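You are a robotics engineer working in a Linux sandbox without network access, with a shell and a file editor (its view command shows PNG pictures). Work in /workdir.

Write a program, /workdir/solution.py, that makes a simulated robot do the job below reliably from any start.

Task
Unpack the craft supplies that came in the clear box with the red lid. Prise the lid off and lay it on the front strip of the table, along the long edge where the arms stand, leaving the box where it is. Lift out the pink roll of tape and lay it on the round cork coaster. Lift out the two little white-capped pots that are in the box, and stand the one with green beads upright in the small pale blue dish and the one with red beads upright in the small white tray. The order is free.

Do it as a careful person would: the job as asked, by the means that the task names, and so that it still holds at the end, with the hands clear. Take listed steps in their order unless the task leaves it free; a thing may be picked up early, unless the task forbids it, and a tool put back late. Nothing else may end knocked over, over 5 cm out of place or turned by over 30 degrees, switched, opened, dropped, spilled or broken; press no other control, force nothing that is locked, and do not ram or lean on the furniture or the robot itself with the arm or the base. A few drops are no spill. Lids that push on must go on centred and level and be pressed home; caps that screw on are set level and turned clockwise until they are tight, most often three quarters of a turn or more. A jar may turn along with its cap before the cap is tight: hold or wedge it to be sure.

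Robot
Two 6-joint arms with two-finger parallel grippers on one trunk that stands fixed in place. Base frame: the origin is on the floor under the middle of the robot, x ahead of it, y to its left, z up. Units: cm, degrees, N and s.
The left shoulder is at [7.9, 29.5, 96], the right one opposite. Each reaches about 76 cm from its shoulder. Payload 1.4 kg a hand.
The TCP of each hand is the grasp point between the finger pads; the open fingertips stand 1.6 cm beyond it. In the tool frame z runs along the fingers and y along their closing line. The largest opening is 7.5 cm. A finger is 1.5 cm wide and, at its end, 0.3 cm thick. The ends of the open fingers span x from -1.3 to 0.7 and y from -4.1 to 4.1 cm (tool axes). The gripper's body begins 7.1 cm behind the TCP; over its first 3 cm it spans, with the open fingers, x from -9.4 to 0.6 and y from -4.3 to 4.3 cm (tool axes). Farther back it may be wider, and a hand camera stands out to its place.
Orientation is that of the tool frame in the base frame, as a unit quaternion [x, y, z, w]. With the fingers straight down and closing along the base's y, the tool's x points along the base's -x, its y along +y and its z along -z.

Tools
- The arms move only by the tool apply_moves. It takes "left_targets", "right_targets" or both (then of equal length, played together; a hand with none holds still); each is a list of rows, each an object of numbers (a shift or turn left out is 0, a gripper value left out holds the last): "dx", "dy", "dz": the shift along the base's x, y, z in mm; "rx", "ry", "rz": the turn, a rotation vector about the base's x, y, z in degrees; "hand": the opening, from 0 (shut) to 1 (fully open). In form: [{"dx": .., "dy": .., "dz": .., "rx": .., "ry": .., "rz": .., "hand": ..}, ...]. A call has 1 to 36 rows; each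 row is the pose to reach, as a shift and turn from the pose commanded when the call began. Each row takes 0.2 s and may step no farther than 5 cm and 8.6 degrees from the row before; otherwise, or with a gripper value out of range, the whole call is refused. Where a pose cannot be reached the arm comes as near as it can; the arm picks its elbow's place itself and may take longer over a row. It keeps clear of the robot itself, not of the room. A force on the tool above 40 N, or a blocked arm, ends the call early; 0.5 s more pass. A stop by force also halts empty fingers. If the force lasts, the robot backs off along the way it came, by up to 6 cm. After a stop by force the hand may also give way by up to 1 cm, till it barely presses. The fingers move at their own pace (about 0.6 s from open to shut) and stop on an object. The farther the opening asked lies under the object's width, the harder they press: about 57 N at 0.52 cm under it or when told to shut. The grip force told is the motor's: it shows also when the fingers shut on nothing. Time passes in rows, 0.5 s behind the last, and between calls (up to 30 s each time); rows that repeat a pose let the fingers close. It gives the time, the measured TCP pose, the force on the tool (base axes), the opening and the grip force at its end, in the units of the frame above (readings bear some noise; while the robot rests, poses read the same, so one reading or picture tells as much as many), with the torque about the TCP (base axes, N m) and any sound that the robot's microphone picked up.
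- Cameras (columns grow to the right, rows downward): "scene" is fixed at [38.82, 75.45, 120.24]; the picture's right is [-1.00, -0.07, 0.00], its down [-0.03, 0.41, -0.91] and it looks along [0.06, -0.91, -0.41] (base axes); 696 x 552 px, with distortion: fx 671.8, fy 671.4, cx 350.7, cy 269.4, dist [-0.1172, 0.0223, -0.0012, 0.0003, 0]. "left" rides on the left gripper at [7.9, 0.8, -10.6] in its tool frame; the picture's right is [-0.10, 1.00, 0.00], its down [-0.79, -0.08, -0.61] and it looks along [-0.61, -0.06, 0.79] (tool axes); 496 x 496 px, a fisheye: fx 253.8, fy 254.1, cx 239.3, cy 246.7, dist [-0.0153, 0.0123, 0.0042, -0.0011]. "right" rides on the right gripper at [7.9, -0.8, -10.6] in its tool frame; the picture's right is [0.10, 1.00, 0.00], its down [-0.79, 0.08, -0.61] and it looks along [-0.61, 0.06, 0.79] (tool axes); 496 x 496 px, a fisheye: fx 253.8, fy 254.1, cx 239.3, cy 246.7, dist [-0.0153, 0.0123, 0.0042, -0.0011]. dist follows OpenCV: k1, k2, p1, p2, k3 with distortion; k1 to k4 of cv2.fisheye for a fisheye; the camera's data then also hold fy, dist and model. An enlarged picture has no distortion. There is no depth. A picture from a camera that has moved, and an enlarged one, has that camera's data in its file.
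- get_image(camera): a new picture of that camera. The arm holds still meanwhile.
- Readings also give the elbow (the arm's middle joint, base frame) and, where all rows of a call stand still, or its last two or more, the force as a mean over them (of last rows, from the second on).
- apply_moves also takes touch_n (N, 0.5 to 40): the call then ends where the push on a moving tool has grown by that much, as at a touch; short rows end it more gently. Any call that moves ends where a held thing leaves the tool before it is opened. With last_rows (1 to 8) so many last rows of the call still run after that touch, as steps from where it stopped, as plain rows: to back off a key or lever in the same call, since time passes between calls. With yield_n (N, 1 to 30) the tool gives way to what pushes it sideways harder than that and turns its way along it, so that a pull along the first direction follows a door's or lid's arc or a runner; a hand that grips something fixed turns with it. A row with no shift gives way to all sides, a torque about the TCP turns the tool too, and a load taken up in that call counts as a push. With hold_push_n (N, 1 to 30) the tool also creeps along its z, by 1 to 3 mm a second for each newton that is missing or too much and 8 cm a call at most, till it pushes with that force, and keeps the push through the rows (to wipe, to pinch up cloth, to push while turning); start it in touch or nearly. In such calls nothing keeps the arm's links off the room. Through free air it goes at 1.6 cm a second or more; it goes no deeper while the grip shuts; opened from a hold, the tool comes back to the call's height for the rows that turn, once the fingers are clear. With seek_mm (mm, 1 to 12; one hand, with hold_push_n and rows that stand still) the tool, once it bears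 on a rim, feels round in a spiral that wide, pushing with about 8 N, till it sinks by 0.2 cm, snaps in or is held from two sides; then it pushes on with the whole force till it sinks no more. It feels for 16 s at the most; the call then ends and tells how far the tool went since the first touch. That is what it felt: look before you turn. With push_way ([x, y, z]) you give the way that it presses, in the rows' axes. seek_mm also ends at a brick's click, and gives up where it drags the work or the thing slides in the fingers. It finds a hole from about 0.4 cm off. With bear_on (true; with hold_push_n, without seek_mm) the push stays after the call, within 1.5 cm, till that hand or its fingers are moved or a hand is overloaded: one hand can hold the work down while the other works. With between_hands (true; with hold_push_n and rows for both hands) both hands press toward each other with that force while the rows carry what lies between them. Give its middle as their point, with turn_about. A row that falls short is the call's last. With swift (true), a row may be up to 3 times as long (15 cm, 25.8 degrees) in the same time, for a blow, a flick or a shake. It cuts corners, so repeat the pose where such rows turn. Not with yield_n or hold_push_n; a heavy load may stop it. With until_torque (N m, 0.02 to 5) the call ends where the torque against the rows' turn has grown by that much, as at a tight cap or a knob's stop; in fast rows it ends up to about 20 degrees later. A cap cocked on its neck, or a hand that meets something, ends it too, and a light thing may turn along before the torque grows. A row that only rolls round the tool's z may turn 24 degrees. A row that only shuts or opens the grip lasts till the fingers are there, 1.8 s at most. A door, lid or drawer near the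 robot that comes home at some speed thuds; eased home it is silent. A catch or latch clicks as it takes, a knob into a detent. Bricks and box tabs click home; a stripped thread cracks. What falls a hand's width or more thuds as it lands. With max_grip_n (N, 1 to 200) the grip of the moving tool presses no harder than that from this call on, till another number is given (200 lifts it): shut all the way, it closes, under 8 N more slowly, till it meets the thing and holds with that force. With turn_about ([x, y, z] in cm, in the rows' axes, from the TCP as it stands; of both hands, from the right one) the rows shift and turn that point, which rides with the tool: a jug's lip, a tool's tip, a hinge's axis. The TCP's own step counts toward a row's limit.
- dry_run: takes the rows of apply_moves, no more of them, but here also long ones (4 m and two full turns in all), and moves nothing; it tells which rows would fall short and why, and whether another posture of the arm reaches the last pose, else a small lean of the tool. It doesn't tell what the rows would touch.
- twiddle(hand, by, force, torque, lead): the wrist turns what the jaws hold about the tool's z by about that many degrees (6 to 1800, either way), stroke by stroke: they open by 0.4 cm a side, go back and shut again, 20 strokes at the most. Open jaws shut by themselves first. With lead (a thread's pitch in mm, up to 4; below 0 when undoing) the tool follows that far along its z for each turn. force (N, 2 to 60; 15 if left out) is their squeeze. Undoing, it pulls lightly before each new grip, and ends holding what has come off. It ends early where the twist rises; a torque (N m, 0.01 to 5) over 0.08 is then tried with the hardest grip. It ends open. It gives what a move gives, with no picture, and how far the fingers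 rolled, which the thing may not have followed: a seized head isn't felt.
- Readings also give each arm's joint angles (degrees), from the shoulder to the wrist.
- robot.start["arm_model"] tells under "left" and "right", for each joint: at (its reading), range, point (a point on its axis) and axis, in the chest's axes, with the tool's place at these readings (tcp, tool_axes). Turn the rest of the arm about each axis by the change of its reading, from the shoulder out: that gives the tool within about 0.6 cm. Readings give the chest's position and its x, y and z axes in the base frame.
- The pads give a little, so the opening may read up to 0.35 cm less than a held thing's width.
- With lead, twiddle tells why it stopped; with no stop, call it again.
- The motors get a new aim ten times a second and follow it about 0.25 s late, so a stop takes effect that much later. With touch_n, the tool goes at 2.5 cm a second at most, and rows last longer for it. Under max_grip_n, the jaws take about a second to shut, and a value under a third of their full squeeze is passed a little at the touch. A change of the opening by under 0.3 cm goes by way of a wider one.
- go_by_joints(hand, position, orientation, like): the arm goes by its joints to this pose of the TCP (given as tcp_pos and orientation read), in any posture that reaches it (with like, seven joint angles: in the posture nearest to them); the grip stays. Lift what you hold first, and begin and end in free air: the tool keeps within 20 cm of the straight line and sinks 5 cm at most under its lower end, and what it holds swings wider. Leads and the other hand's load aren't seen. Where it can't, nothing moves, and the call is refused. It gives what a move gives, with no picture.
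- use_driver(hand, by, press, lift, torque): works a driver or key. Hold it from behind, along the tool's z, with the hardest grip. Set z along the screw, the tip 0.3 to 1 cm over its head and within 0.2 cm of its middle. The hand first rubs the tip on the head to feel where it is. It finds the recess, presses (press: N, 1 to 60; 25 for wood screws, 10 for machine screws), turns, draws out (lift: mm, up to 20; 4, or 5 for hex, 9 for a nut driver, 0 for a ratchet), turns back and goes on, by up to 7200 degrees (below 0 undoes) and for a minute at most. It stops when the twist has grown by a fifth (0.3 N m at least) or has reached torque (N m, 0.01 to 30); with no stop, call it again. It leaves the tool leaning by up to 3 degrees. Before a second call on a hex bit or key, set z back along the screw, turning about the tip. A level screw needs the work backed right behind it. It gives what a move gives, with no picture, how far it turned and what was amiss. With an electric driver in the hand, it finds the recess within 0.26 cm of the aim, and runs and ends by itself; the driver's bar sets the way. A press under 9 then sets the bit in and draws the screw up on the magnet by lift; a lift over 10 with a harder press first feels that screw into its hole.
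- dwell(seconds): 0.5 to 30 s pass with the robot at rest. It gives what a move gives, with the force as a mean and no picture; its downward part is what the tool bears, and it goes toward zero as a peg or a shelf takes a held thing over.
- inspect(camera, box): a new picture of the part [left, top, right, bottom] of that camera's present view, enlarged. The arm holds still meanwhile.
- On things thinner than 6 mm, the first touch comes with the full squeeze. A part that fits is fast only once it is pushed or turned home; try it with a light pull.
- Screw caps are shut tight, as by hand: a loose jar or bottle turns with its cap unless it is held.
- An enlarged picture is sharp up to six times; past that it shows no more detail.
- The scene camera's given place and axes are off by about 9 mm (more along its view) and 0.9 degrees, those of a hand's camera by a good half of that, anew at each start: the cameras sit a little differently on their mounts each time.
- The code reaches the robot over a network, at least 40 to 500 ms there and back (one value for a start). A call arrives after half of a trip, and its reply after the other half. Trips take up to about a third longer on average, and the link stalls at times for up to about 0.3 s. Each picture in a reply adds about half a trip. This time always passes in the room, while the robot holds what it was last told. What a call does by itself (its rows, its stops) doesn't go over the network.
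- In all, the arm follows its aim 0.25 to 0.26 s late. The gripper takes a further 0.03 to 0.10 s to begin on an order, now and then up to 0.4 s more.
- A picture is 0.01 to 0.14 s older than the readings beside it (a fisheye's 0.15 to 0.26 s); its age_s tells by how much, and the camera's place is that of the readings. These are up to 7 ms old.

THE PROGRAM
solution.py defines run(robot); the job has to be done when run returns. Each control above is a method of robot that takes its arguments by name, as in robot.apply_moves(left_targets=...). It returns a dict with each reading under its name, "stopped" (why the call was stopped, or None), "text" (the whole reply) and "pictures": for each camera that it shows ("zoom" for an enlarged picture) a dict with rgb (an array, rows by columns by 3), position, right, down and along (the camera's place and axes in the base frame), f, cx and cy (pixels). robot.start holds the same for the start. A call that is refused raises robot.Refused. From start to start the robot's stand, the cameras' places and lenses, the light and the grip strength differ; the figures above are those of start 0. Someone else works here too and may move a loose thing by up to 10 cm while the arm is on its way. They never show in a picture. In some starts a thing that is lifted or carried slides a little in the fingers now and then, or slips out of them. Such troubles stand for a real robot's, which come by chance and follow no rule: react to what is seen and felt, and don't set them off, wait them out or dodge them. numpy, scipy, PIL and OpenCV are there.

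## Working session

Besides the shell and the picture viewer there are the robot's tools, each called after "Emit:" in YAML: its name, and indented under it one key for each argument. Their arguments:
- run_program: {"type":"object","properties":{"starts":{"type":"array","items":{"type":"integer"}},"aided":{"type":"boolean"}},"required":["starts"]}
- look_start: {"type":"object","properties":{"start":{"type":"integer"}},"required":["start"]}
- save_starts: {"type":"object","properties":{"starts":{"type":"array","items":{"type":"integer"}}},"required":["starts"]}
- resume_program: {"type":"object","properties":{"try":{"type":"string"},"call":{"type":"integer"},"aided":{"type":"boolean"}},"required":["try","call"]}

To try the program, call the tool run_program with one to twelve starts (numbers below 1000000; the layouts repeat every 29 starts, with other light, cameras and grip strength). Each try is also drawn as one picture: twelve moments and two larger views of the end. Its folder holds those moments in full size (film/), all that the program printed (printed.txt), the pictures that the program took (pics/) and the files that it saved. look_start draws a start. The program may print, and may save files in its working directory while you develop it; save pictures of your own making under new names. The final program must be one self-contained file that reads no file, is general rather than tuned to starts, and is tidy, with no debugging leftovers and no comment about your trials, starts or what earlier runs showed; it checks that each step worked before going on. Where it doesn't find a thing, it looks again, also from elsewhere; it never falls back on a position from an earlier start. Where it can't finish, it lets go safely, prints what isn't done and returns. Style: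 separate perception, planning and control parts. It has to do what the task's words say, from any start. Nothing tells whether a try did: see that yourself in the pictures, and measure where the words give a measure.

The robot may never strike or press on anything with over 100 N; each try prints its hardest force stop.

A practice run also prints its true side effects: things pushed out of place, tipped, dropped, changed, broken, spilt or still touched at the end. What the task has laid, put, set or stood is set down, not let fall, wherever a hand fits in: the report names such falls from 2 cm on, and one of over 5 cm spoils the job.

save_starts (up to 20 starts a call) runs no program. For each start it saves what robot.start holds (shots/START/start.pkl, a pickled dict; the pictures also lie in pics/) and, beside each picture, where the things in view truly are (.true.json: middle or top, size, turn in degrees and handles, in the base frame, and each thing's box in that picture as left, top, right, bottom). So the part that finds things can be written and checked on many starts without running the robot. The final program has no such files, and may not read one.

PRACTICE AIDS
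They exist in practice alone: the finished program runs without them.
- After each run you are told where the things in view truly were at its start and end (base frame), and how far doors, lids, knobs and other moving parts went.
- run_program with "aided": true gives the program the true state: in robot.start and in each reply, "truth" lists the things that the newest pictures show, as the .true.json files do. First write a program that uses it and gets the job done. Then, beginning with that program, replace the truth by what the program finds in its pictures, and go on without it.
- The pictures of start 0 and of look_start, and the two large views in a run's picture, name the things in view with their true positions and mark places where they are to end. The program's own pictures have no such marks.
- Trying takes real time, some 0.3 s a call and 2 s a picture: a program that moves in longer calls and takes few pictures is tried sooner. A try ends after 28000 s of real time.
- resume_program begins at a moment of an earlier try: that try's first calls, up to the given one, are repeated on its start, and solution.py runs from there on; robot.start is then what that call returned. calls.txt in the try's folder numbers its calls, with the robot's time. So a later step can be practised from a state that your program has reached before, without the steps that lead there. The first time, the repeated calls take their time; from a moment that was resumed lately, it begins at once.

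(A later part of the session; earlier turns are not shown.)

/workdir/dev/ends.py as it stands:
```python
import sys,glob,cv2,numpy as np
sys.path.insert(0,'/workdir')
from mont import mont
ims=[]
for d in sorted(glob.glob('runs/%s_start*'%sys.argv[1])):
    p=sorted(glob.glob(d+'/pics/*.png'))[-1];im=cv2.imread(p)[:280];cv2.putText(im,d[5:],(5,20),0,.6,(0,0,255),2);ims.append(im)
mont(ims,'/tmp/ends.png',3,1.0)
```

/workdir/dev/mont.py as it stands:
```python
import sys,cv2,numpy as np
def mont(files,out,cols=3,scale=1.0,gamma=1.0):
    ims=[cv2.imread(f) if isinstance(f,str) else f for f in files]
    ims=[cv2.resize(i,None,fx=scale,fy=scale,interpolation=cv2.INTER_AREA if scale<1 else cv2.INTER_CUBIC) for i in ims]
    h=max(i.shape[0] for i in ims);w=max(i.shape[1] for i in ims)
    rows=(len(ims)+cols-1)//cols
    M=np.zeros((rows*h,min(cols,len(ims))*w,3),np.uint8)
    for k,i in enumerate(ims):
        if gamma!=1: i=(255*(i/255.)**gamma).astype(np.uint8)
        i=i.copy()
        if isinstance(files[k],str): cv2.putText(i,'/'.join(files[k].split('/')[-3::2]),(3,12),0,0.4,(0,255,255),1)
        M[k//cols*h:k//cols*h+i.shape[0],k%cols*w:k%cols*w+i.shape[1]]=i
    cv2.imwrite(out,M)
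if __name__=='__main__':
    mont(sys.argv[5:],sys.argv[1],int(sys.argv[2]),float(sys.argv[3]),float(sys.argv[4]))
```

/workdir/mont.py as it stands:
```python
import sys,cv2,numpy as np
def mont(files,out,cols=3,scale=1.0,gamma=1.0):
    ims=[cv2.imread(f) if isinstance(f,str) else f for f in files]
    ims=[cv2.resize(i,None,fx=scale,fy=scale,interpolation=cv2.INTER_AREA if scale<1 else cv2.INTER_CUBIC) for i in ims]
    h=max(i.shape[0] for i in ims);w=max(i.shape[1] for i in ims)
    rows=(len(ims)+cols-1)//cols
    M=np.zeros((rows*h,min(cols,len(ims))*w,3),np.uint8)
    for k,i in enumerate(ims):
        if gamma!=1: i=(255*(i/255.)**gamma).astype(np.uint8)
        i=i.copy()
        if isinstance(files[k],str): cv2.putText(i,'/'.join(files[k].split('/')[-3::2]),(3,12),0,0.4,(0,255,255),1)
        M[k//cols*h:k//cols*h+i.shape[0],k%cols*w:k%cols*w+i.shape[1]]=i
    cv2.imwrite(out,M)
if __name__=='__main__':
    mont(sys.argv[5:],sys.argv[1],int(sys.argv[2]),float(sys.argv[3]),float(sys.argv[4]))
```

View /tmp/ends.png

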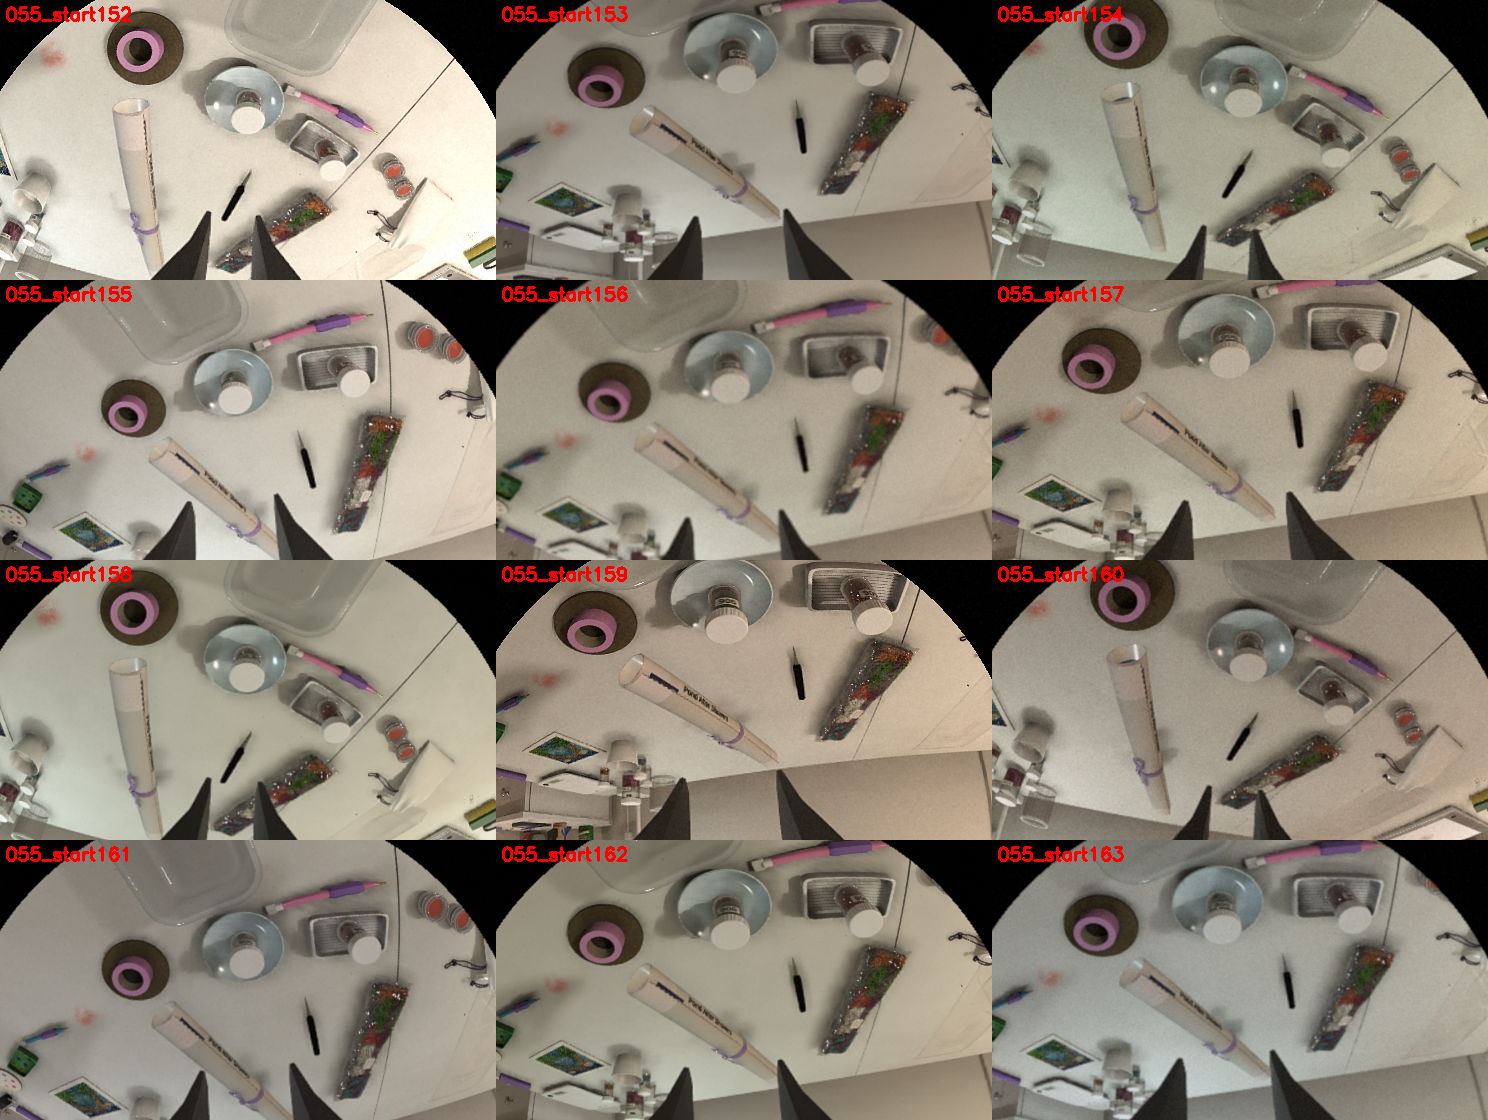

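Emit:
run_program:
  starts: [1007,2468,7351,15002,33339,60416,104729,250013,481516,700001,864203,999331]

```text
start 1007: the program ran to its end; ended at 314 s after 175 calls; force stops 0; side effects: none; picture: runs/056_start1007/film.png
truly, at the start (base frame, cm): food box middle [41.0, -3.0, 77.0], turned 0.0 degrees; roll of washi tape middle [36.5, -3.0, 75.1], turned -90.0 degrees; round cork coaster middle [53.0, -15.0, 74.2], turned -90.0 degrees; pot of green drills middle [41.2, -3.0, 76.6], turned -90.0 degrees; small glazed dish middle [55.2, -2.8, 74.8], turned -90.0 degrees; pot of red drills middle [45.8, -3.0, 76.6], turned -90.0 degrees; white drill tray middle [57.0, 8.5, 74.5], turned -96.0 degrees; lid middle [41.0, -3.0, 79.9], turned 0.0 degrees; pink drill pen middle [52.0, 7.5, 74.6], turned -87.0 degrees; lid of the clear wax pot middle [54.8, 19.0, 75.4], turned -90.0 degrees; piece of pink wax middle [54.8, 19.0, 74.8], turned -40.0 degrees; clear wax pot middle [54.8, 19.0, 74.7], turned -90.0 degrees; lid of the clear wax pot middle [56.5, 23.5, 75.4], turned -90.0 degrees; piece of pink wax middle [56.5, 23.5, 74.8], turned -65.0 degrees; clear wax pot middle [56.5, 23.5, 74.7], turned -90.0 degrees; blue drill pen middle [53.5, -35.0, 74.6], turned -102.0 degrees
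truly, at the end (base frame, cm): food box middle [40.9, -3.1, 77.0], turned 0.0 degrees; roll of washi tape middle [53.1, -15.0, 75.2], turned -162.0 degrees; round cork coaster middle [53.1, -15.0, 74.2], turned -90.0 degrees; pot of green drills middle [54.9, -3.0, 76.6], turned -131.0 degrees; small glazed dish middle [55.2, -2.8, 74.8], turned -90.0 degrees; pot of red drills middle [57.3, 8.3, 76.5], turned -113.0 degrees; white drill tray middle [57.1, 8.5, 74.5], turned -96.0 degrees; lid middle [31.4, -22.2, 75.3], turned 90.0 degrees; blue drill pen middle [53.5, -35.0, 74.6], turned -102.0 degrees; lid of the clear wax pot middle [56.5, 23.5, 75.4], turned -90.0 degrees; lid of the clear wax pot middle [54.8, 19.0, 75.4], turned -90.0 degrees; piece of pink wax middle [56.5, 23.5, 74.8], turned -65.0 degrees; piece of pink wax middle [54.8, 19.0, 74.8], turned -40.0 degrees; clear wax pot middle [56.5, 23.5, 74.7], turned -90.0 degrees; clear wax pot middle [54.8, 19.0, 74.7], turned -90.0 degrees; green drill tray middle [55.0, -47.0, 74.5], turned -82.0 degrees
truly, parts that move: upper arm of the tweezers turns from 0 (shut) to 3 (open) degrees: -0 at the start, -0 to -0 on the way, -0 at the end
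All is done.

start 2468: the program ran to its end; ended at 362 s after 168 calls; force stops 0; side effects: none; picture: runs/056_start2468/film.png
truly, at the start (base frame, cm): food box middle [41.0, -3.0, 77.0], turned 0.0 degrees; roll of washi tape middle [36.5, -3.0, 75.1], turned -90.0 degrees; round cork coaster middle [53.0, -15.0, 74.2], turned -90.0 degrees; pot of green drills middle [41.2, -3.0, 76.6], turned -90.0 degrees; small glazed dish middle [55.2, -2.8, 74.8], turned -90.0 degrees; pot of red drills middle [45.8, -3.0, 76.6], turned -90.0 degrees; white drill tray middle [57.0, 8.5, 74.5], turned -96.0 degrees; lid middle [41.0, -3.0, 79.9], turned 0.0 degrees; pink drill pen middle [52.0, 7.5, 74.6], turned -87.0 degrees; multi-placer of the pink drill pen middle [52.3, 1.5, 74.4], turned -87.0 degrees; lid of the clear wax pot middle [54.8, 19.0, 75.4], turned -90.0 degrees; piece of pink wax middle [54.8, 19.0, 74.8], turned -40.0 degrees; clear wax pot middle [54.8, 19.0, 74.7], turned -90.0 degrees; lid of the clear wax pot middle [56.5, 23.5, 75.4], turned -90.0 degrees; piece of pink wax middle [56.5, 23.5, 74.8], turned -65.0 degrees; clear wax pot middle [56.5, 23.5, 74.7], turned -90.0 degrees
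truly, at the end (base frame, cm): food box middle [40.9, -3.0, 77.0], turned 0.0 degrees; roll of washi tape middle [53.1, -15.1, 75.2], turned -162.0 degrees; round cork coaster middle [53.1, -15.0, 74.2], turned -90.0 degrees; pot of green drills middle [54.9, -2.9, 76.6], turned -132.0 degrees; small glazed dish middle [55.2, -2.8, 74.8], turned -90.0 degrees; pot of red drills middle [57.3, 8.6, 76.5], turned -113.0 degrees; white drill tray middle [57.1, 8.5, 74.5], turned -96.0 degrees; lid middle [32.1, -22.3, 75.3], turned 90.0 degrees; blue drill pen middle [53.5, -35.0, 74.6], turned -102.0 degrees; lid of the clear wax pot middle [56.5, 23.5, 75.4], turned -90.0 degrees; lid of the clear wax pot middle [54.8, 19.0, 75.4], turned -90.0 degrees; piece of pink wax middle [56.5, 23.5, 74.8], turned -65.0 degrees; clear wax pot middle [56.5, 23.5, 74.7], turned -90.0 degrees; piece of pink wax middle [54.8, 19.0, 74.8], turned -40.0 degrees; clear wax pot middle [54.8, 19.0, 74.7], turned -90.0 degrees; cream drawstring pouch middle [59.8, 32.8, 75.3]
truly, parts that move: upper arm of the tweezers turns from 0 (shut) to 3 (open) degrees: -0 at the start, -0 to -0 on the way, -0 at the end
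All is done.

start 7351: the program ran to its end; ended at 393 s after 197 calls; force stops 0; side effects: none; picture: runs/056_start7351/film.png
truly, at the start (base frame, cm): food box middle [46.0, 2.0, 77.0], turned 0.0 degrees; roll of washi tape middle [41.5, 2.0, 75.1], turned -90.0 degrees; round cork coaster middle [58.0, -10.0, 74.2], turned -90.0 degrees; pot of green drills middle [46.2, 2.0, 76.6], turned -90.0 degrees; small glazed dish middle [60.2, 2.2, 74.8], turned -90.0 degrees; pot of red drills middle [50.8, 2.0, 76.6], turned -90.0 degrees; white drill tray middle [62.0, 13.5, 74.5], turned -96.0 degrees; lid middle [46.0, 2.0, 79.9], turned 0.0 degrees; pink drill pen middle [57.0, 12.5, 74.6], turned -87.0 degrees; lid of the clear wax pot middle [59.8, 24.0, 75.4], turned -90.0 degrees; piece of pink wax middle [59.8, 24.0, 74.8], turned -40.0 degrees; clear wax pot middle [59.8, 24.0, 74.7], turned -90.0 degrees; lid of the clear wax pot middle [61.5, 28.5, 75.4], turned -90.0 degrees; piece of pink wax middle [61.5, 28.5, 74.8], turned -65.0 degrees; clear wax pot middle [61.5, 28.5, 74.7], turned -90.0 degrees
truly, at the end (base frame, cm): food box middle [46.0, 1.8, 77.0], turned 0.0 degrees; roll of washi tape middle [58.0, -9.7, 75.2], turned -125.0 degrees; round cork coaster middle [58.0, -10.0, 74.2], turned -90.0 degrees; pot of green drills middle [60.5, 2.3, 76.6], turned -115.0 degrees; small glazed dish middle [60.2, 2.2, 74.8], turned -90.0 degrees; pot of red drills middle [62.5, 13.5, 76.5], turned -105.0 degrees; white drill tray middle [62.2, 13.4, 74.5], turned -96.0 degrees; lid middle [36.9, 21.3, 75.3], turned -90.0 degrees; multi-placer of the blue drill pen middle [57.2, -35.9, 74.4], turned -102.0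 degrees; blue drill pen middle [58.5, -30.0, 74.6], turned -102.0 degrees; lid of the clear wax pot middle [59.8, 24.0, 75.4], turned -90.0 degrees; blue flat-backed gem middle [59.1, -42.0, 74.4], turned -90.0 degrees; piece of pink wax middle [59.8, 24.0, 74.8], turned -40.0 degrees; clear wax pot middle [59.8, 24.0, 74.7], turned -90.0 degrees; lid of the clear wax pot middle [61.5, 28.5, 75.4], turned -90.0 degrees; piece of pink wax middle [61.5, 28.5, 74.8], turned -65.0 degrees
truly, parts that move: upper arm of the tweezers turns from 0 (shut) to 3 (open) degrees: -0 at the start, -0 to -0 on the way, -0 at the end
A step failed: the fingers missed the roll of tape
All is done.

start 15002: the program ran to its end; ended at 275 s after 168 calls; force stops 0; side effects: none; picture: runs/056_start15002/film.png
truly, at the start (base frame, cm): food box middle [41.0, -3.0, 77.0], turned 0.0 degrees; roll of washi tape middle [36.5, -3.0, 75.1], turned -90.0 degrees; round cork coaster middle [53.0, -15.0, 74.2], turned -90.0 degrees; pot of green drills middle [41.2, -3.0, 76.6], turned -90.0 degrees; small glazed dish middle [55.2, -2.8, 74.8], turned -90.0 degrees; pot of red drills middle [45.8, -3.0, 76.6], turned -90.0 degrees; white drill tray middle [57.0, 8.5, 74.5], turned -96.0 degrees; lid middle [41.0, -3.0, 79.9], turned 0.0 degrees; pink drill pen middle [52.0, 7.5, 74.6], turned -87.0 degrees; multi-placer of the pink drill pen middle [52.3, 1.5, 74.4], turned -87.0 degrees; lid of the clear wax pot middle [54.8, 19.0, 75.4], turned -90.0 degrees; piece of pink wax middle [54.8, 19.0, 74.8], turned -40.0 degrees; clear wax pot middle [54.8, 19.0, 74.7], turned -90.0 degrees; lid of the clear wax pot middle [56.5, 23.5, 75.4], turned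 -90.0 degrees; piece of pink wax middle [56.5, 23.5, 74.8], turned -65.0 degrees; clear wax pot middle [56.5, 23.5, 74.7], turned -90.0 degrees
truly, at the end (base frame, cm): food box middle [41.2, -3.2, 77.0], turned 1.0 degrees; roll of washi tape middle [53.1, -15.1, 75.2], turned -160.0 degrees; round cork coaster middle [53.1, -15.0, 74.2], turned -90.0 degrees; pot of green drills middle [55.3, -2.8, 76.6], turned -130.0 degrees; small glazed dish middle [55.2, -2.8, 74.8], turned -90.0 degrees; pot of red drills middle [57.0, 8.4, 76.5], turned -111.0 degrees; white drill tray middle [57.1, 8.5, 74.5], turned -96.0 degrees; lid middle [31.5, -22.8, 75.3], turned 91.0 degrees; blue drill pen middle [53.5, -35.0, 74.6], turned -102.0 degrees; lid of the clear wax pot middle [56.5, 23.5, 75.4], turned -90.0 degrees; lid of the clear wax pot middle [54.8, 19.0, 75.4], turned -90.0 degrees; piece of pink wax middle [56.5, 23.5, 74.8], turned -65.0 degrees; piece of pink wax middle [54.8, 19.0, 74.8], turned -40.0 degrees; clear wax pot middle [56.5, 23.5, 74.7], turned -90.0 degrees; clear wax pot middle [54.8, 19.0, 74.7], turned -90.0 degrees; green drill tray middle [55.0, -47.0, 74.5], turned -82.0 degrees
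truly, parts that move: upper arm of the tweezers turns from 0 (shut) to 3 (open) degrees: -0 at the start, -0 to -0 on the way, -0 at the end
All is done.

start 33339: the program ran to its end; ended at 298 s after 170 calls; force stops 0; side effects: none; picture: runs/056_start33339/film.png
truly, at the start (base frame, cm): food box middle [46.0, 7.0, 77.0], turned 0.0 degrees; roll of washi tape middle [41.5, 7.0, 75.1], turned -90.0 degrees; round cork coaster middle [58.0, -5.0, 74.2], turned -90.0 degrees; pot of green drills middle [46.2, 7.0, 76.6], turned -90.0 degrees; small glazed dish middle [60.2, 7.2, 74.8], turned -90.0 degrees; pot of red drills middle [50.8, 7.0, 76.6], turned -90.0 degrees; white drill tray middle [62.0, 18.5, 74.5], turned -96.0 degrees; lid middle [46.0, 7.0, 79.9], turned 0.0 degrees; pink drill pen middle [57.0, 17.5, 74.6], turned -87.0 degrees; lid of the clear wax pot middle [59.8, 29.0, 75.4], turned -90.0 degrees; piece of pink wax middle [59.8, 29.0, 74.8], turned -40.0 degrees; clear wax pot middle [59.8, 29.0, 74.7], turned -90.0 degrees; lid of the clear wax pot middle [61.5, 33.5, 75.4], turned -90.0 degrees; piece of pink wax middle [61.5, 33.5, 74.8], turned -65.0 degrees; clear wax pot middle [61.5, 33.5, 74.7], turned -90.0 degrees; blue drill pen middle [58.5, -25.0, 74.6], turned -102.0 degrees
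truly, at the end (base frame, cm): food box middle [46.1, 7.0, 77.0], turned 0.0 degrees; roll of washi tape middle [57.9, -5.0, 75.2], turned -163.0 degrees; round cork coaster middle [58.1, -5.0, 74.2], turned -90.0 degrees; pot of green drills middle [60.3, 7.4, 76.6], turned -112.0 degrees; small glazed dish middle [60.2, 7.2, 74.8], turned -90.0 degrees; pot of red drills middle [62.1, 18.3, 76.5], turned -100.0 degrees; white drill tray middle [62.0, 18.5, 74.5], turned -96.0 degrees; lid middle [37.1, 26.4, 75.3], turned -90.0 degrees; multi-placer of the blue drill pen middle [57.2, -30.9, 74.4], turned -102.0 degrees; lid of the clear wax pot middle [59.8, 29.0, 75.4], turned -90.0 degrees; piece of pink wax middle [59.8, 29.0, 74.8], turned -40.0 degrees; clear wax pot middle [59.8, 29.0, 74.7], turned -90.0 degrees; blue flat-backed gem middle [59.1, -37.0, 74.4], turned -90.0 degrees; blue drill pen middle [58.5, -25.0, 74.6], turned -102.0 degrees; pink drill pen middle [57.0, 17.5, 74.6], turned -87.0 degrees; yellow flat-backed gem middle [59.4, -39.7, 74.4], turned -90.0 degrees
truly, parts that move: upper arm of the tweezers turns from 0 (shut) to 3 (open) degrees: -0 at the start, -0 to -0 on the way, -0 at the end
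All is done.

start 60416: the program ran to its end; ended at 307 s after 173 calls; force stops 0; side effects: none; picture: runs/056_start60416/film.png
truly, at the start (base frame, cm): food box middle [41.0, -3.0, 77.0], turned 0.0 degrees; roll of washi tape middle [36.5, -3.0, 75.1], turned -90.0 degrees; round cork coaster middle [53.0, -15.0, 74.2], turned -90.0 degrees; pot of green drills middle [41.2, -3.0, 76.6], turned -90.0 degrees; small glazed dish middle [55.2, -2.8, 74.8], turned -90.0 degrees; pot of red drills middle [45.8, -3.0, 76.6], turned -90.0 degrees; white drill tray middle [57.0, 8.5, 74.5], turned -96.0 degrees; lid middle [41.0, -3.0, 79.9], turned 0.0 degrees; pink drill pen middle [52.0, 7.5, 74.6], turned -87.0 degrees; multi-placer of the pink drill pen middle [52.3, 1.5, 74.4], turned -87.0 degrees; blue drill pen middle [53.5, -35.0, 74.6], turned -102.0 degrees; lid of the clear wax pot middle [54.8, 19.0, 75.4], turned -90.0 degrees; piece of pink wax middle [54.8, 19.0, 74.8], turned -40.0 degrees; clear wax pot middle [54.8, 19.0, 74.7], turned -90.0 degrees; lid of the clear wax pot middle [56.5, 23.5, 75.4], turned -90.0 degrees; piece of pink wax middle [56.5, 23.5, 74.8], turned -65.0 degrees
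truly, at the end (base frame, cm): food box middle [41.1, -3.2, 77.0], turned 0.0 degrees; roll of washi tape middle [53.0, -15.1, 75.2], turned -160.0 degrees; round cork coaster middle [53.0, -15.1, 74.2], turned -90.0 degrees; pot of green drills middle [55.2, -3.0, 76.6], turned -121.0 degrees; small glazed dish middle [55.2, -2.8, 74.8], turned -90.0 degrees; pot of red drills middle [57.0, 8.2, 76.5], turned -96.0 degrees; white drill tray middle [57.0, 8.5, 74.5], turned -96.0 degrees; lid middle [31.5, -22.2, 75.3], turned 90.0 degrees; blue drill pen middle [53.5, -35.0, 74.6], turned -102.0 degrees; lid of the clear wax pot middle [56.5, 23.5, 75.4], turned -90.0 degrees; lid of the clear wax pot middle [54.8, 19.0, 75.4], turned -90.0 degrees; piece of pink wax middle [56.5, 23.5, 74.8], turned -65.0 degrees; piece of pink wax middle [54.8, 19.0, 74.8], turned -40.0 degrees; clear wax pot middle [56.5, 23.5, 74.7], turned -90.0 degrees; clear wax pot middle [54.8, 19.0, 74.7], turned -90.0 degrees; green drill tray middle [55.0, -47.0, 74.5], turned -82.0 degrees
truly, parts that move: upper arm of the tweezers turns from 0 (shut) to 3 (open) degrees: -0 at the start, -0 to -0 on the way, -0 at the end
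All is done.

start 104729: the program ran to its end; ended at 280 s after 166 calls; force stops 0; side effects: none; picture: runs/056_start104729/film.png
truly, at the start (base frame, cm): food box middle [36.0, 2.0, 77.0], turned 0.0 degrees; roll of washi tape middle [31.5, 2.0, 75.1], turned -90.0 degrees; round cork coaster middle [48.0, -10.0, 74.2], turned -90.0 degrees; pot of green drills middle [36.2, 2.0, 76.6], turned -90.0 degrees; small glazed dish middle [50.2, 2.2, 74.8], turned -90.0 degrees; pot of red drills middle [40.8, 2.0, 76.6], turned -90.0 degrees; white drill tray middle [52.0, 13.5, 74.5], turned -96.0 degrees; lid middle [36.0, 2.0, 79.9], turned 0.0 degrees; pink drill pen middle [47.0, 12.5, 74.6], turned -87.0 degrees; multi-placer of the pink drill pen middle [47.3, 6.5, 74.4], turned -87.0 degrees; lid of the clear wax pot middle [49.8, 24.0, 75.4], turned -90.0 degrees; blue drill pen middle [48.5, -30.0, 74.6], turned -102.0 degrees; piece of pink wax middle [49.8, 24.0, 74.8], turned -40.0 degrees; clear wax pot middle [49.8, 24.0, 74.7], turned -90.0 degrees; lid of the clear wax pot middle [51.5, 28.5, 75.4], turned -90.0 degrees; multi-placer of the blue drill pen middle [47.2, -35.9, 74.4], turned -102.0 degrees
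truly, at the end (base frame, cm): food box middle [36.0, 1.6, 77.0], turned -1.0 degrees; roll of washi tape middle [47.9, -10.4, 75.2], turned -165.0 degrees; round cork coaster middle [48.4, -10.3, 74.2], turned -89.0 degrees; pot of green drills middle [50.1, 2.4, 76.6], turned -82.0 degrees; small glazed dish middle [50.2, 2.2, 74.8], turned -90.0 degrees; pot of red drills middle [52.0, 13.6, 76.5], turned -108.0 degrees; white drill tray middle [52.0, 13.5, 74.5], turned -96.0 degrees; lid middle [26.1, 21.0, 75.3], turned -88.0 degrees; multi-placer of the blue drill pen middle [47.2, -35.9, 74.4], turned -102.0 degrees; blue drill pen middle [48.5, -30.0, 74.6], turned -102.0 degrees; lid of the clear wax pot middle [49.8, 24.0, 75.4], turned -90.0 degrees; lid of the clear wax pot middle [51.5, 28.5, 75.4], turned -90.0 degrees; piece of pink wax middle [49.8, 24.0, 74.8], turned -40.0 degrees; clear wax pot middle [49.8, 24.0, 74.7], turned -90.0 degrees; piece of pink wax middle [51.5, 28.5, 74.8], turned -65.0 degrees; clear wax pot middle [51.5, 28.5, 74.7], turned -90.0 degrees
truly, parts that move: upper arm of the tweezers turns from 0 (shut) to 3 (open) degrees: -0 at the start, -0 to -0 on the way, -0 at the end
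All is done.

start 250013: the program ran to its end; ended at 328 s after 161 calls; force stops 0; side effects: none; picture: runs/056_start250013/film.png
truly, at the start (base frame, cm): food box middle [36.0, 2.0, 77.0], turned 0.0 degrees; roll of washi tape middle [31.5, 2.0, 75.1], turned -90.0 degrees; round cork coaster middle [48.0, -10.0, 74.2], turned -90.0 degrees; pot of green drills middle [36.2, 2.0, 76.6], turned -90.0 degrees; small glazed dish middle [50.2, 2.2, 74.8], turned -90.0 degrees; pot of red drills middle [40.8, 2.0, 76.6], turned -90.0 degrees; white drill tray middle [52.0, 13.5, 74.5], turned -96.0 degrees; lid middle [36.0, 2.0, 79.9], turned 0.0 degrees; pink drill pen middle [47.0, 12.5, 74.6], turned -87.0 degrees; multi-placer of the pink drill pen middle [47.3, 6.5, 74.4], turned -87.0 degrees; lid of the clear wax pot middle [49.8, 24.0, 75.4], turned -90.0 degrees; piece of pink wax middle [49.8, 24.0, 74.8], turned -40.0 degrees; clear wax pot middle [49.8, 24.0, 74.7], turned -90.0 degrees; lid of the clear wax pot middle [51.5, 28.5, 75.4], turned -90.0 degrees; piece of pink wax middle [51.5, 28.5, 74.8], turned -65.0 degrees; clear wax pot middle [51.5, 28.5, 74.7], turned -90.0 degrees
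truly, at the end (base frame, cm): food box middle [36.0, 1.9, 77.0], turned 0.0 degrees; roll of washi tape middle [48.2, -9.9, 75.2], turned -167.0 degrees; round cork coaster middle [48.2, -9.8, 74.2], turned -89.0 degrees; pot of green drills middle [50.0, 2.5, 76.6], turned -113.0 degrees; small glazed dish middle [50.2, 2.2, 74.8], turned -90.0 degrees; pot of red drills middle [51.8, 13.5, 76.5], turned -109.0 degrees; white drill tray middle [52.0, 13.5, 74.5], turned -96.0 degrees; lid middle [26.2, 21.0, 75.3], turned -89.0 degrees; multi-placer of the blue drill pen middle [47.2, -35.9, 74.4], turned -102.0 degrees; blue drill pen middle [48.5, -30.0, 74.6], turned -102.0 degrees; lid of the clear wax pot middle [49.8, 24.0, 75.4], turned -90.0 degrees; lid of the clear wax pot middle [51.5, 28.5, 75.4], turned -90.0 degrees; piece of pink wax middle [49.8, 24.0, 74.8], turned -40.0 degrees; clear wax pot middle [49.8, 24.0, 74.7], turned -90.0 degrees; piece of pink wax middle [51.5, 28.5, 74.8], turned -65.0 degrees; clear wax pot middle [51.5, 28.5, 74.7], turned -90.0 degrees
truly, parts that move: upper arm of the tweezers turns from 0 (shut) to 3 (open) degrees: -0 at the start, -0 to -0 on the way, -0 at the end
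All is done.

start 481516: the program ran to its end; ended at 276 s after 170 calls; force stops 0; side effects: none; picture: runs/056_start481516/film.png
truly, at the start (base frame, cm): food box middle [46.0, 7.0, 77.0], turned 0.0 degrees; roll of washi tape middle [41.5, 7.0, 75.1], turned -90.0 degrees; round cork coaster middle [58.0, -5.0, 74.2], turned -90.0 degrees; pot of green drills middle [46.2, 7.0, 76.6], turned -90.0 degrees; small glazed dish middle [60.2, 7.2, 74.8], turned -90.0 degrees; pot of red drills middle [50.8, 7.0, 76.6], turned -90.0 degrees; white drill tray middle [62.0, 18.5, 74.5], turned -96.0 degrees; lid middle [46.0, 7.0, 79.9], turned 0.0 degrees; pink drill pen middle [57.0, 17.5, 74.6], turned -87.0 degrees; blue drill pen middle [58.5, -25.0, 74.6], turned -102.0 degrees; lid of the clear wax pot middle [59.8, 29.0, 75.4], turned -90.0 degrees; piece of pink wax middle [59.8, 29.0, 74.8], turned -40.0 degrees; clear wax pot middle [59.8, 29.0, 74.7], turned -90.0 degrees
truly, at the end (base frame, cm): food box middle [46.4, 7.0, 77.0], turned 0.0 degrees; roll of washi tape middle [57.9, -5.1, 75.2], turned -161.0 degrees; round cork coaster middle [58.1, -5.0, 74.2], turned -90.0 degrees; pot of green drills middle [60.3, 7.0, 76.6], turned -114.0 degrees; small glazed dish middle [60.2, 7.2, 74.8], turned -90.0 degrees; pot of red drills middle [61.8, 18.6, 76.5], turned -115.0 degrees; white drill tray middle [62.0, 18.5, 74.5], turned -96.0 degrees; lid middle [37.2, 26.4, 75.3], turned -91.0 degrees; multi-placer of the blue drill pen middle [57.2, -30.9, 74.4], turned -102.0 degrees; lid of the clear wax pot middle [59.8, 29.0, 75.4], turned -90.0 degrees; blue flat-backed gem middle [59.1, -37.0, 74.4], turned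 -90.0 degrees; piece of pink wax middle [59.8, 29.0, 74.8], turned -40.0 degrees; blue drill pen middle [58.5, -25.0, 74.6], turned -102.0 degrees; clear wax pot middle [59.8, 29.0, 74.7], turned -90.0 degrees; yellow flat-backed gem middle [59.4, -39.7, 74.4], turned -90.0 degrees; pink drill pen middle [57.0, 17.5, 74.6], turned -87.0 degrees
truly, parts that move: upper arm of the tweezers turns from 0 (shut) to 3 (open) degrees: -0 at the start, -0 to -0 on the way, -0 at the end
All is done.

start 700001: the program ran to its end; ended at 274 s after 166 calls; force stops 0; side effects: none; picture: runs/056_start700001/film.png
truly, at the start (base frame, cm): food box middle [36.0, 2.0, 77.0], turned 0.0 degrees; roll of washi tape middle [31.5, 2.0, 75.1], turned -90.0 degrees; round cork coaster middle [48.0, -10.0, 74.2], turned -90.0 degrees; pot of green drills middle [36.2, 2.0, 76.6], turned -90.0 degrees; small glazed dish middle [50.2, 2.2, 74.8], turned -90.0 degrees; pot of red drills middle [40.8, 2.0, 76.6], turned -90.0 degrees; white drill tray middle [52.0, 13.5, 74.5], turned -96.0 degrees; lid middle [36.0, 2.0, 79.9], turned 0.0 degrees; pink drill pen middle [47.0, 12.5, 74.6], turned -87.0 degrees; lid of the clear wax pot middle [49.8, 24.0, 75.4], turned -90.0 degrees; piece of pink wax middle [49.8, 24.0, 74.8], turned -40.0 degrees; clear wax pot middle [49.8, 24.0, 74.7], turned -90.0 degrees; multi-placer of the pink drill pen middle [47.3, 6.5, 74.4], turned -87.0 degrees; lid of the clear wax pot middle [51.5, 28.5, 75.4], turned -90.0 degrees; piece of pink wax middle [51.5, 28.5, 74.8], turned -65.0 degrees; clear wax pot middle [51.5, 28.5, 74.7], turned -90.0 degrees
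truly, at the end (base frame, cm): food box middle [36.3, 1.6, 77.0], turned -1.0 degrees; roll of washi tape middle [48.1, -10.1, 75.2], turned -161.0 degrees; round cork coaster middle [48.0, -10.0, 74.2], turned -90.0 degrees; pot of green drills middle [50.1, 2.2, 76.6], turned -112.0 degrees; small glazed dish middle [50.2, 2.2, 74.8], turned -90.0 degrees; pot of red drills middle [51.9, 13.7, 76.5], turned -123.0 degrees; white drill tray middle [52.0, 13.5, 74.5], turned -96.0 degrees; lid middle [26.4, 20.6, 75.3], turned -88.0 degrees; multi-placer of the blue drill pen middle [47.2, -35.9, 74.4], turned -102.0 degrees; blue drill pen middle [48.5, -30.0, 74.6], turned -102.0 degrees; lid of the clear wax pot middle [49.8, 24.0, 75.4], turned -90.0 degrees; lid of the clear wax pot middle [51.5, 28.5, 75.4], turned -90.0 degrees; piece of pink wax middle [49.8, 24.0, 74.8], turned -40.0 degrees; clear wax pot middle [49.8, 24.0, 74.7], turned -90.0 degrees; piece of pink wax middle [51.5, 28.5, 74.8], turned -65.0 degrees; clear wax pot middle [51.5, 28.5, 74.7], turned -90.0 degrees
truly, parts that move: upper arm of the tweezers turns from 0 (shut) to 3 (open) degrees: -0 at the start, -0 to -0 on the way, -0 at the end
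All is done.

start 864203: the program ran to its end; ended at 295 s after 168 calls; force stops 0; side effects: none; picture: runs/056_start864203/film.png
truly, at the start (base frame, cm): food box middle [41.0, -3.0, 77.0], turned 0.0 degrees; roll of washi tape middle [36.5, -3.0, 75.1], turned -90.0 degrees; round cork coaster middle [53.0, -15.0, 74.2], turned -90.0 degrees; pot of green drills middle [41.2, -3.0, 76.6], turned -90.0 degrees; small glazed dish middle [55.2, -2.8, 74.8], turned -90.0 degrees; pot of red drills middle [45.8, -3.0, 76.6], turned -90.0 degrees; white drill tray middle [57.0, 8.5, 74.5], turned -96.0 degrees; lid middle [41.0, -3.0, 79.9], turned 0.0 degrees; pink drill pen middle [52.0, 7.5, 74.6], turned -87.0 degrees; lid of the clear wax pot middle [54.8, 19.0, 75.4], turned -90.0 degrees; piece of pink wax middle [54.8, 19.0, 74.8], turned -40.0 degrees; blue drill pen middle [53.5, -35.0, 74.6], turned -102.0 degrees; clear wax pot middle [54.8, 19.0, 74.7], turned -90.0 degrees; lid of the clear wax pot middle [56.5, 23.5, 75.4], turned -90.0 degrees; piece of pink wax middle [56.5, 23.5, 74.8], turned -65.0 degrees; clear wax pot middle [56.5, 23.5, 74.7], turned -90.0 degrees
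truly, at the end (base frame, cm): food box middle [41.1, -2.8, 77.0], turned 2.0 degrees; roll of washi tape middle [53.0, -14.7, 75.2], turned -161.0 degrees; round cork coaster middle [53.2, -14.8, 74.2], turned -90.0 degrees; pot of green drills middle [55.1, -2.9, 76.6], turned -115.0 degrees; small glazed dish middle [55.2, -2.8, 74.8], turned -90.0 degrees; pot of red drills middle [56.8, 8.4, 76.5], turned -112.0 degrees; white drill tray middle [57.1, 8.5, 74.5], turned -96.0 degrees; lid middle [31.2, -22.1, 75.3], turned 89.0 degrees; blue drill pen middle [53.5, -35.0, 74.6], turned -102.0 degrees; lid of the clear wax pot middle [56.5, 23.5, 75.4], turned -90.0 degrees; lid of the clear wax pot middle [54.8, 19.0, 75.4], turned -90.0 degrees; piece of pink wax middle [56.5, 23.5, 74.8], turned -65.0 degrees; piece of pink wax middle [54.8, 19.0, 74.8], turned -40.0 degrees; clear wax pot middle [56.5, 23.5, 74.7], turned -90.0 degrees; clear wax pot middle [54.8, 19.0, 74.7], turned -90.0 degrees; green drill tray middle [55.0, -47.0, 74.5], turned -82.0 degrees
truly, parts that move: upper arm of the tweezers turns from 0 (shut) to 3 (open) degrees: -0 at the start, -0 to -0 on the way, -0 at the end
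All is done.

start 999331: the program ran to its end; ended at 323 s after 172 calls; force stops 0; side effects: none; picture: runs/056_start999331/film.png
truly, at the start (base frame, cm): food box middle [46.0, 2.0, 77.0], turned 0.0 degrees; roll of washi tape middle [41.5, 2.0, 75.1], turned -90.0 degrees; round cork coaster middle [58.0, -10.0, 74.2], turned -90.0 degrees; pot of green drills middle [46.2, 2.0, 76.6], turned -90.0 degrees; small glazed dish middle [60.2, 2.2, 74.8], turned -90.0 degrees; pot of red drills middle [50.8, 2.0, 76.6], turned -90.0 degrees; white drill tray middle [62.0, 13.5, 74.5], turned -96.0 degrees; lid middle [46.0, 2.0, 79.9], turned 0.0 degrees; pink drill pen middle [57.0, 12.5, 74.6], turned -87.0 degrees; multi-placer of the pink drill pen middle [57.3, 6.5, 74.4], turned -87.0 degrees; lid of the clear wax pot middle [59.8, 24.0, 75.4], turned -90.0 degrees; piece of pink wax middle [59.8, 24.0, 74.8], turned -40.0 degrees; clear wax pot middle [59.8, 24.0, 74.7], turned -90.0 degrees; lid of the clear wax pot middle [61.5, 28.5, 75.4], turned -90.0 degrees; blue drill pen middle [58.5, -30.0, 74.6], turned -102.0 degrees; piece of pink wax middle [61.5, 28.5, 74.8], turned -65.0 degrees
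truly, at the end (base frame, cm): food box middle [46.1, 1.9, 77.0], turned 1.0 degrees; roll of washi tape middle [57.7, -10.1, 75.2], turned -170.0 degrees; round cork coaster middle [58.0, -10.0, 74.2], turned -90.0 degrees; pot of green drills middle [60.6, 2.1, 76.6], turned -117.0 degrees; small glazed dish middle [60.2, 2.2, 74.8], turned -90.0 degrees; pot of red drills middle [62.2, 13.4, 76.5], turned -106.0 degrees; white drill tray middle [62.0, 13.5, 74.5], turned -96.0 degrees; lid middle [36.7, 21.0, 75.3], turned -90.0 degrees; multi-placer of the blue drill pen middle [57.2, -35.9, 74.4], turned -102.0 degrees; blue drill pen middle [58.5, -30.0, 74.6], turned -102.0 degrees; lid of the clear wax pot middle [59.8, 24.0, 75.4], turned -90.0 degrees; blue flat-backed gem middle [59.1, -42.0, 74.4], turned -90.0 degrees; piece of pink wax middle [59.8, 24.0, 74.8], turned -40.0 degrees; clear wax pot middle [59.8, 24.0, 74.7], turned -90.0 degrees; lid of the clear wax pot middle [61.5, 28.5, 75.4], turned -90.0 degrees; piece of pink wax middle [61.5, 28.5, 74.8], turned -65.0 degrees
truly, parts that move: upper arm of the tweezers turns from 0 (shut) to 3 (open) degrees: -0 at the start, -0 to -0 on the way, -0 at the end
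All is done.
```

```bash
cd /workdir; python dev/ends.py 056; python - <<'E'
import cv2
im=cv2.imread('/tmp/ends.png');cv2.imwrite('/tmp/ends_s.png',cv2.resize(im,None,fx=.75,fy=.75,interpolation=cv2.INTER_AREA))
E
grep -n 'max_grip\|grip' runs/056_start7351/calls.txt | cut -c1-160 | tail -6; sed -n '138,152p' runs/056_start7351/calls.txt | cut -c1-140; cmp solution.py dev/final_055.py && cmp solution.py runs/056_start7351/solution.py && echo same
```

```text
138 258.4 s apply_moves
139 260.1 s dwell
140 260.3 s get_image
141 262.2 s apply_moves
142 263.7 s apply_moves
143 265.2 s apply_moves
144 267.6 s apply_moves
145 269.9 s apply_moves
146 272.6 s apply_moves
147 274.4 s apply_moves
148 277.1 s apply_moves
149 282.2 s apply_moves
150 289.1 s apply_moves
151 290.8 s dwell
152 291.0 s get_image
same
```

View /tmp/ends_s.png

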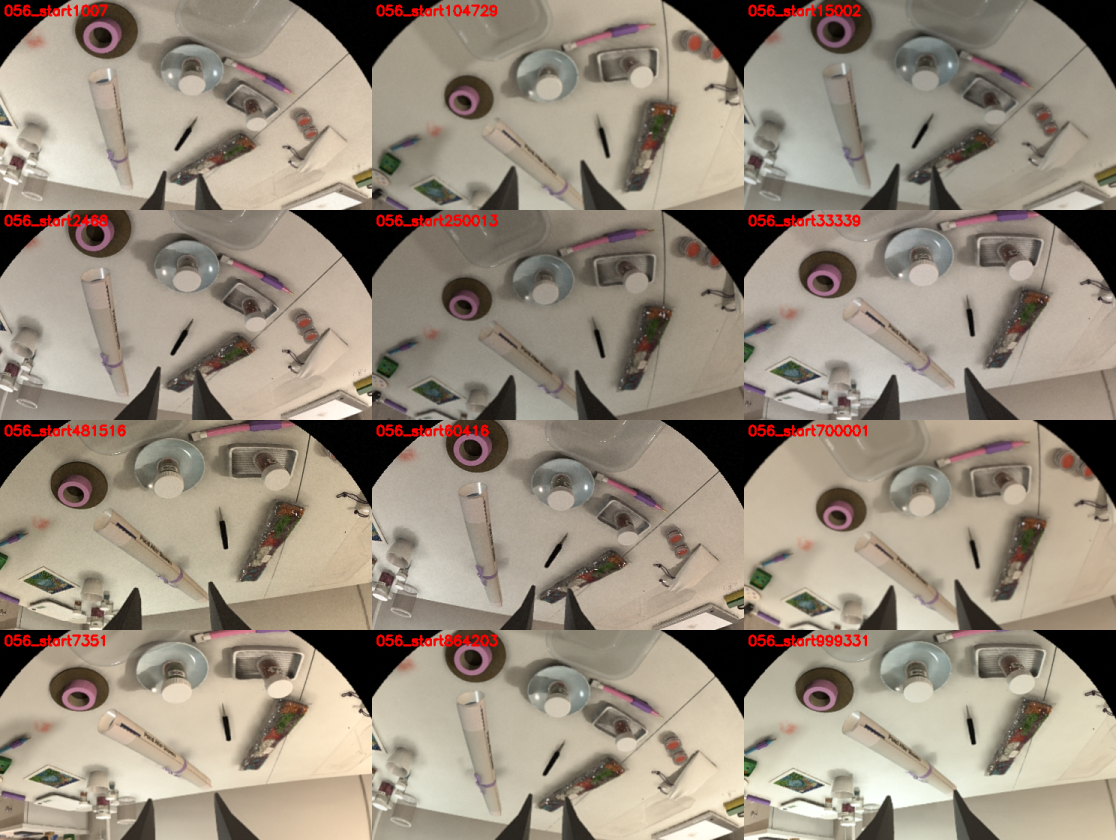

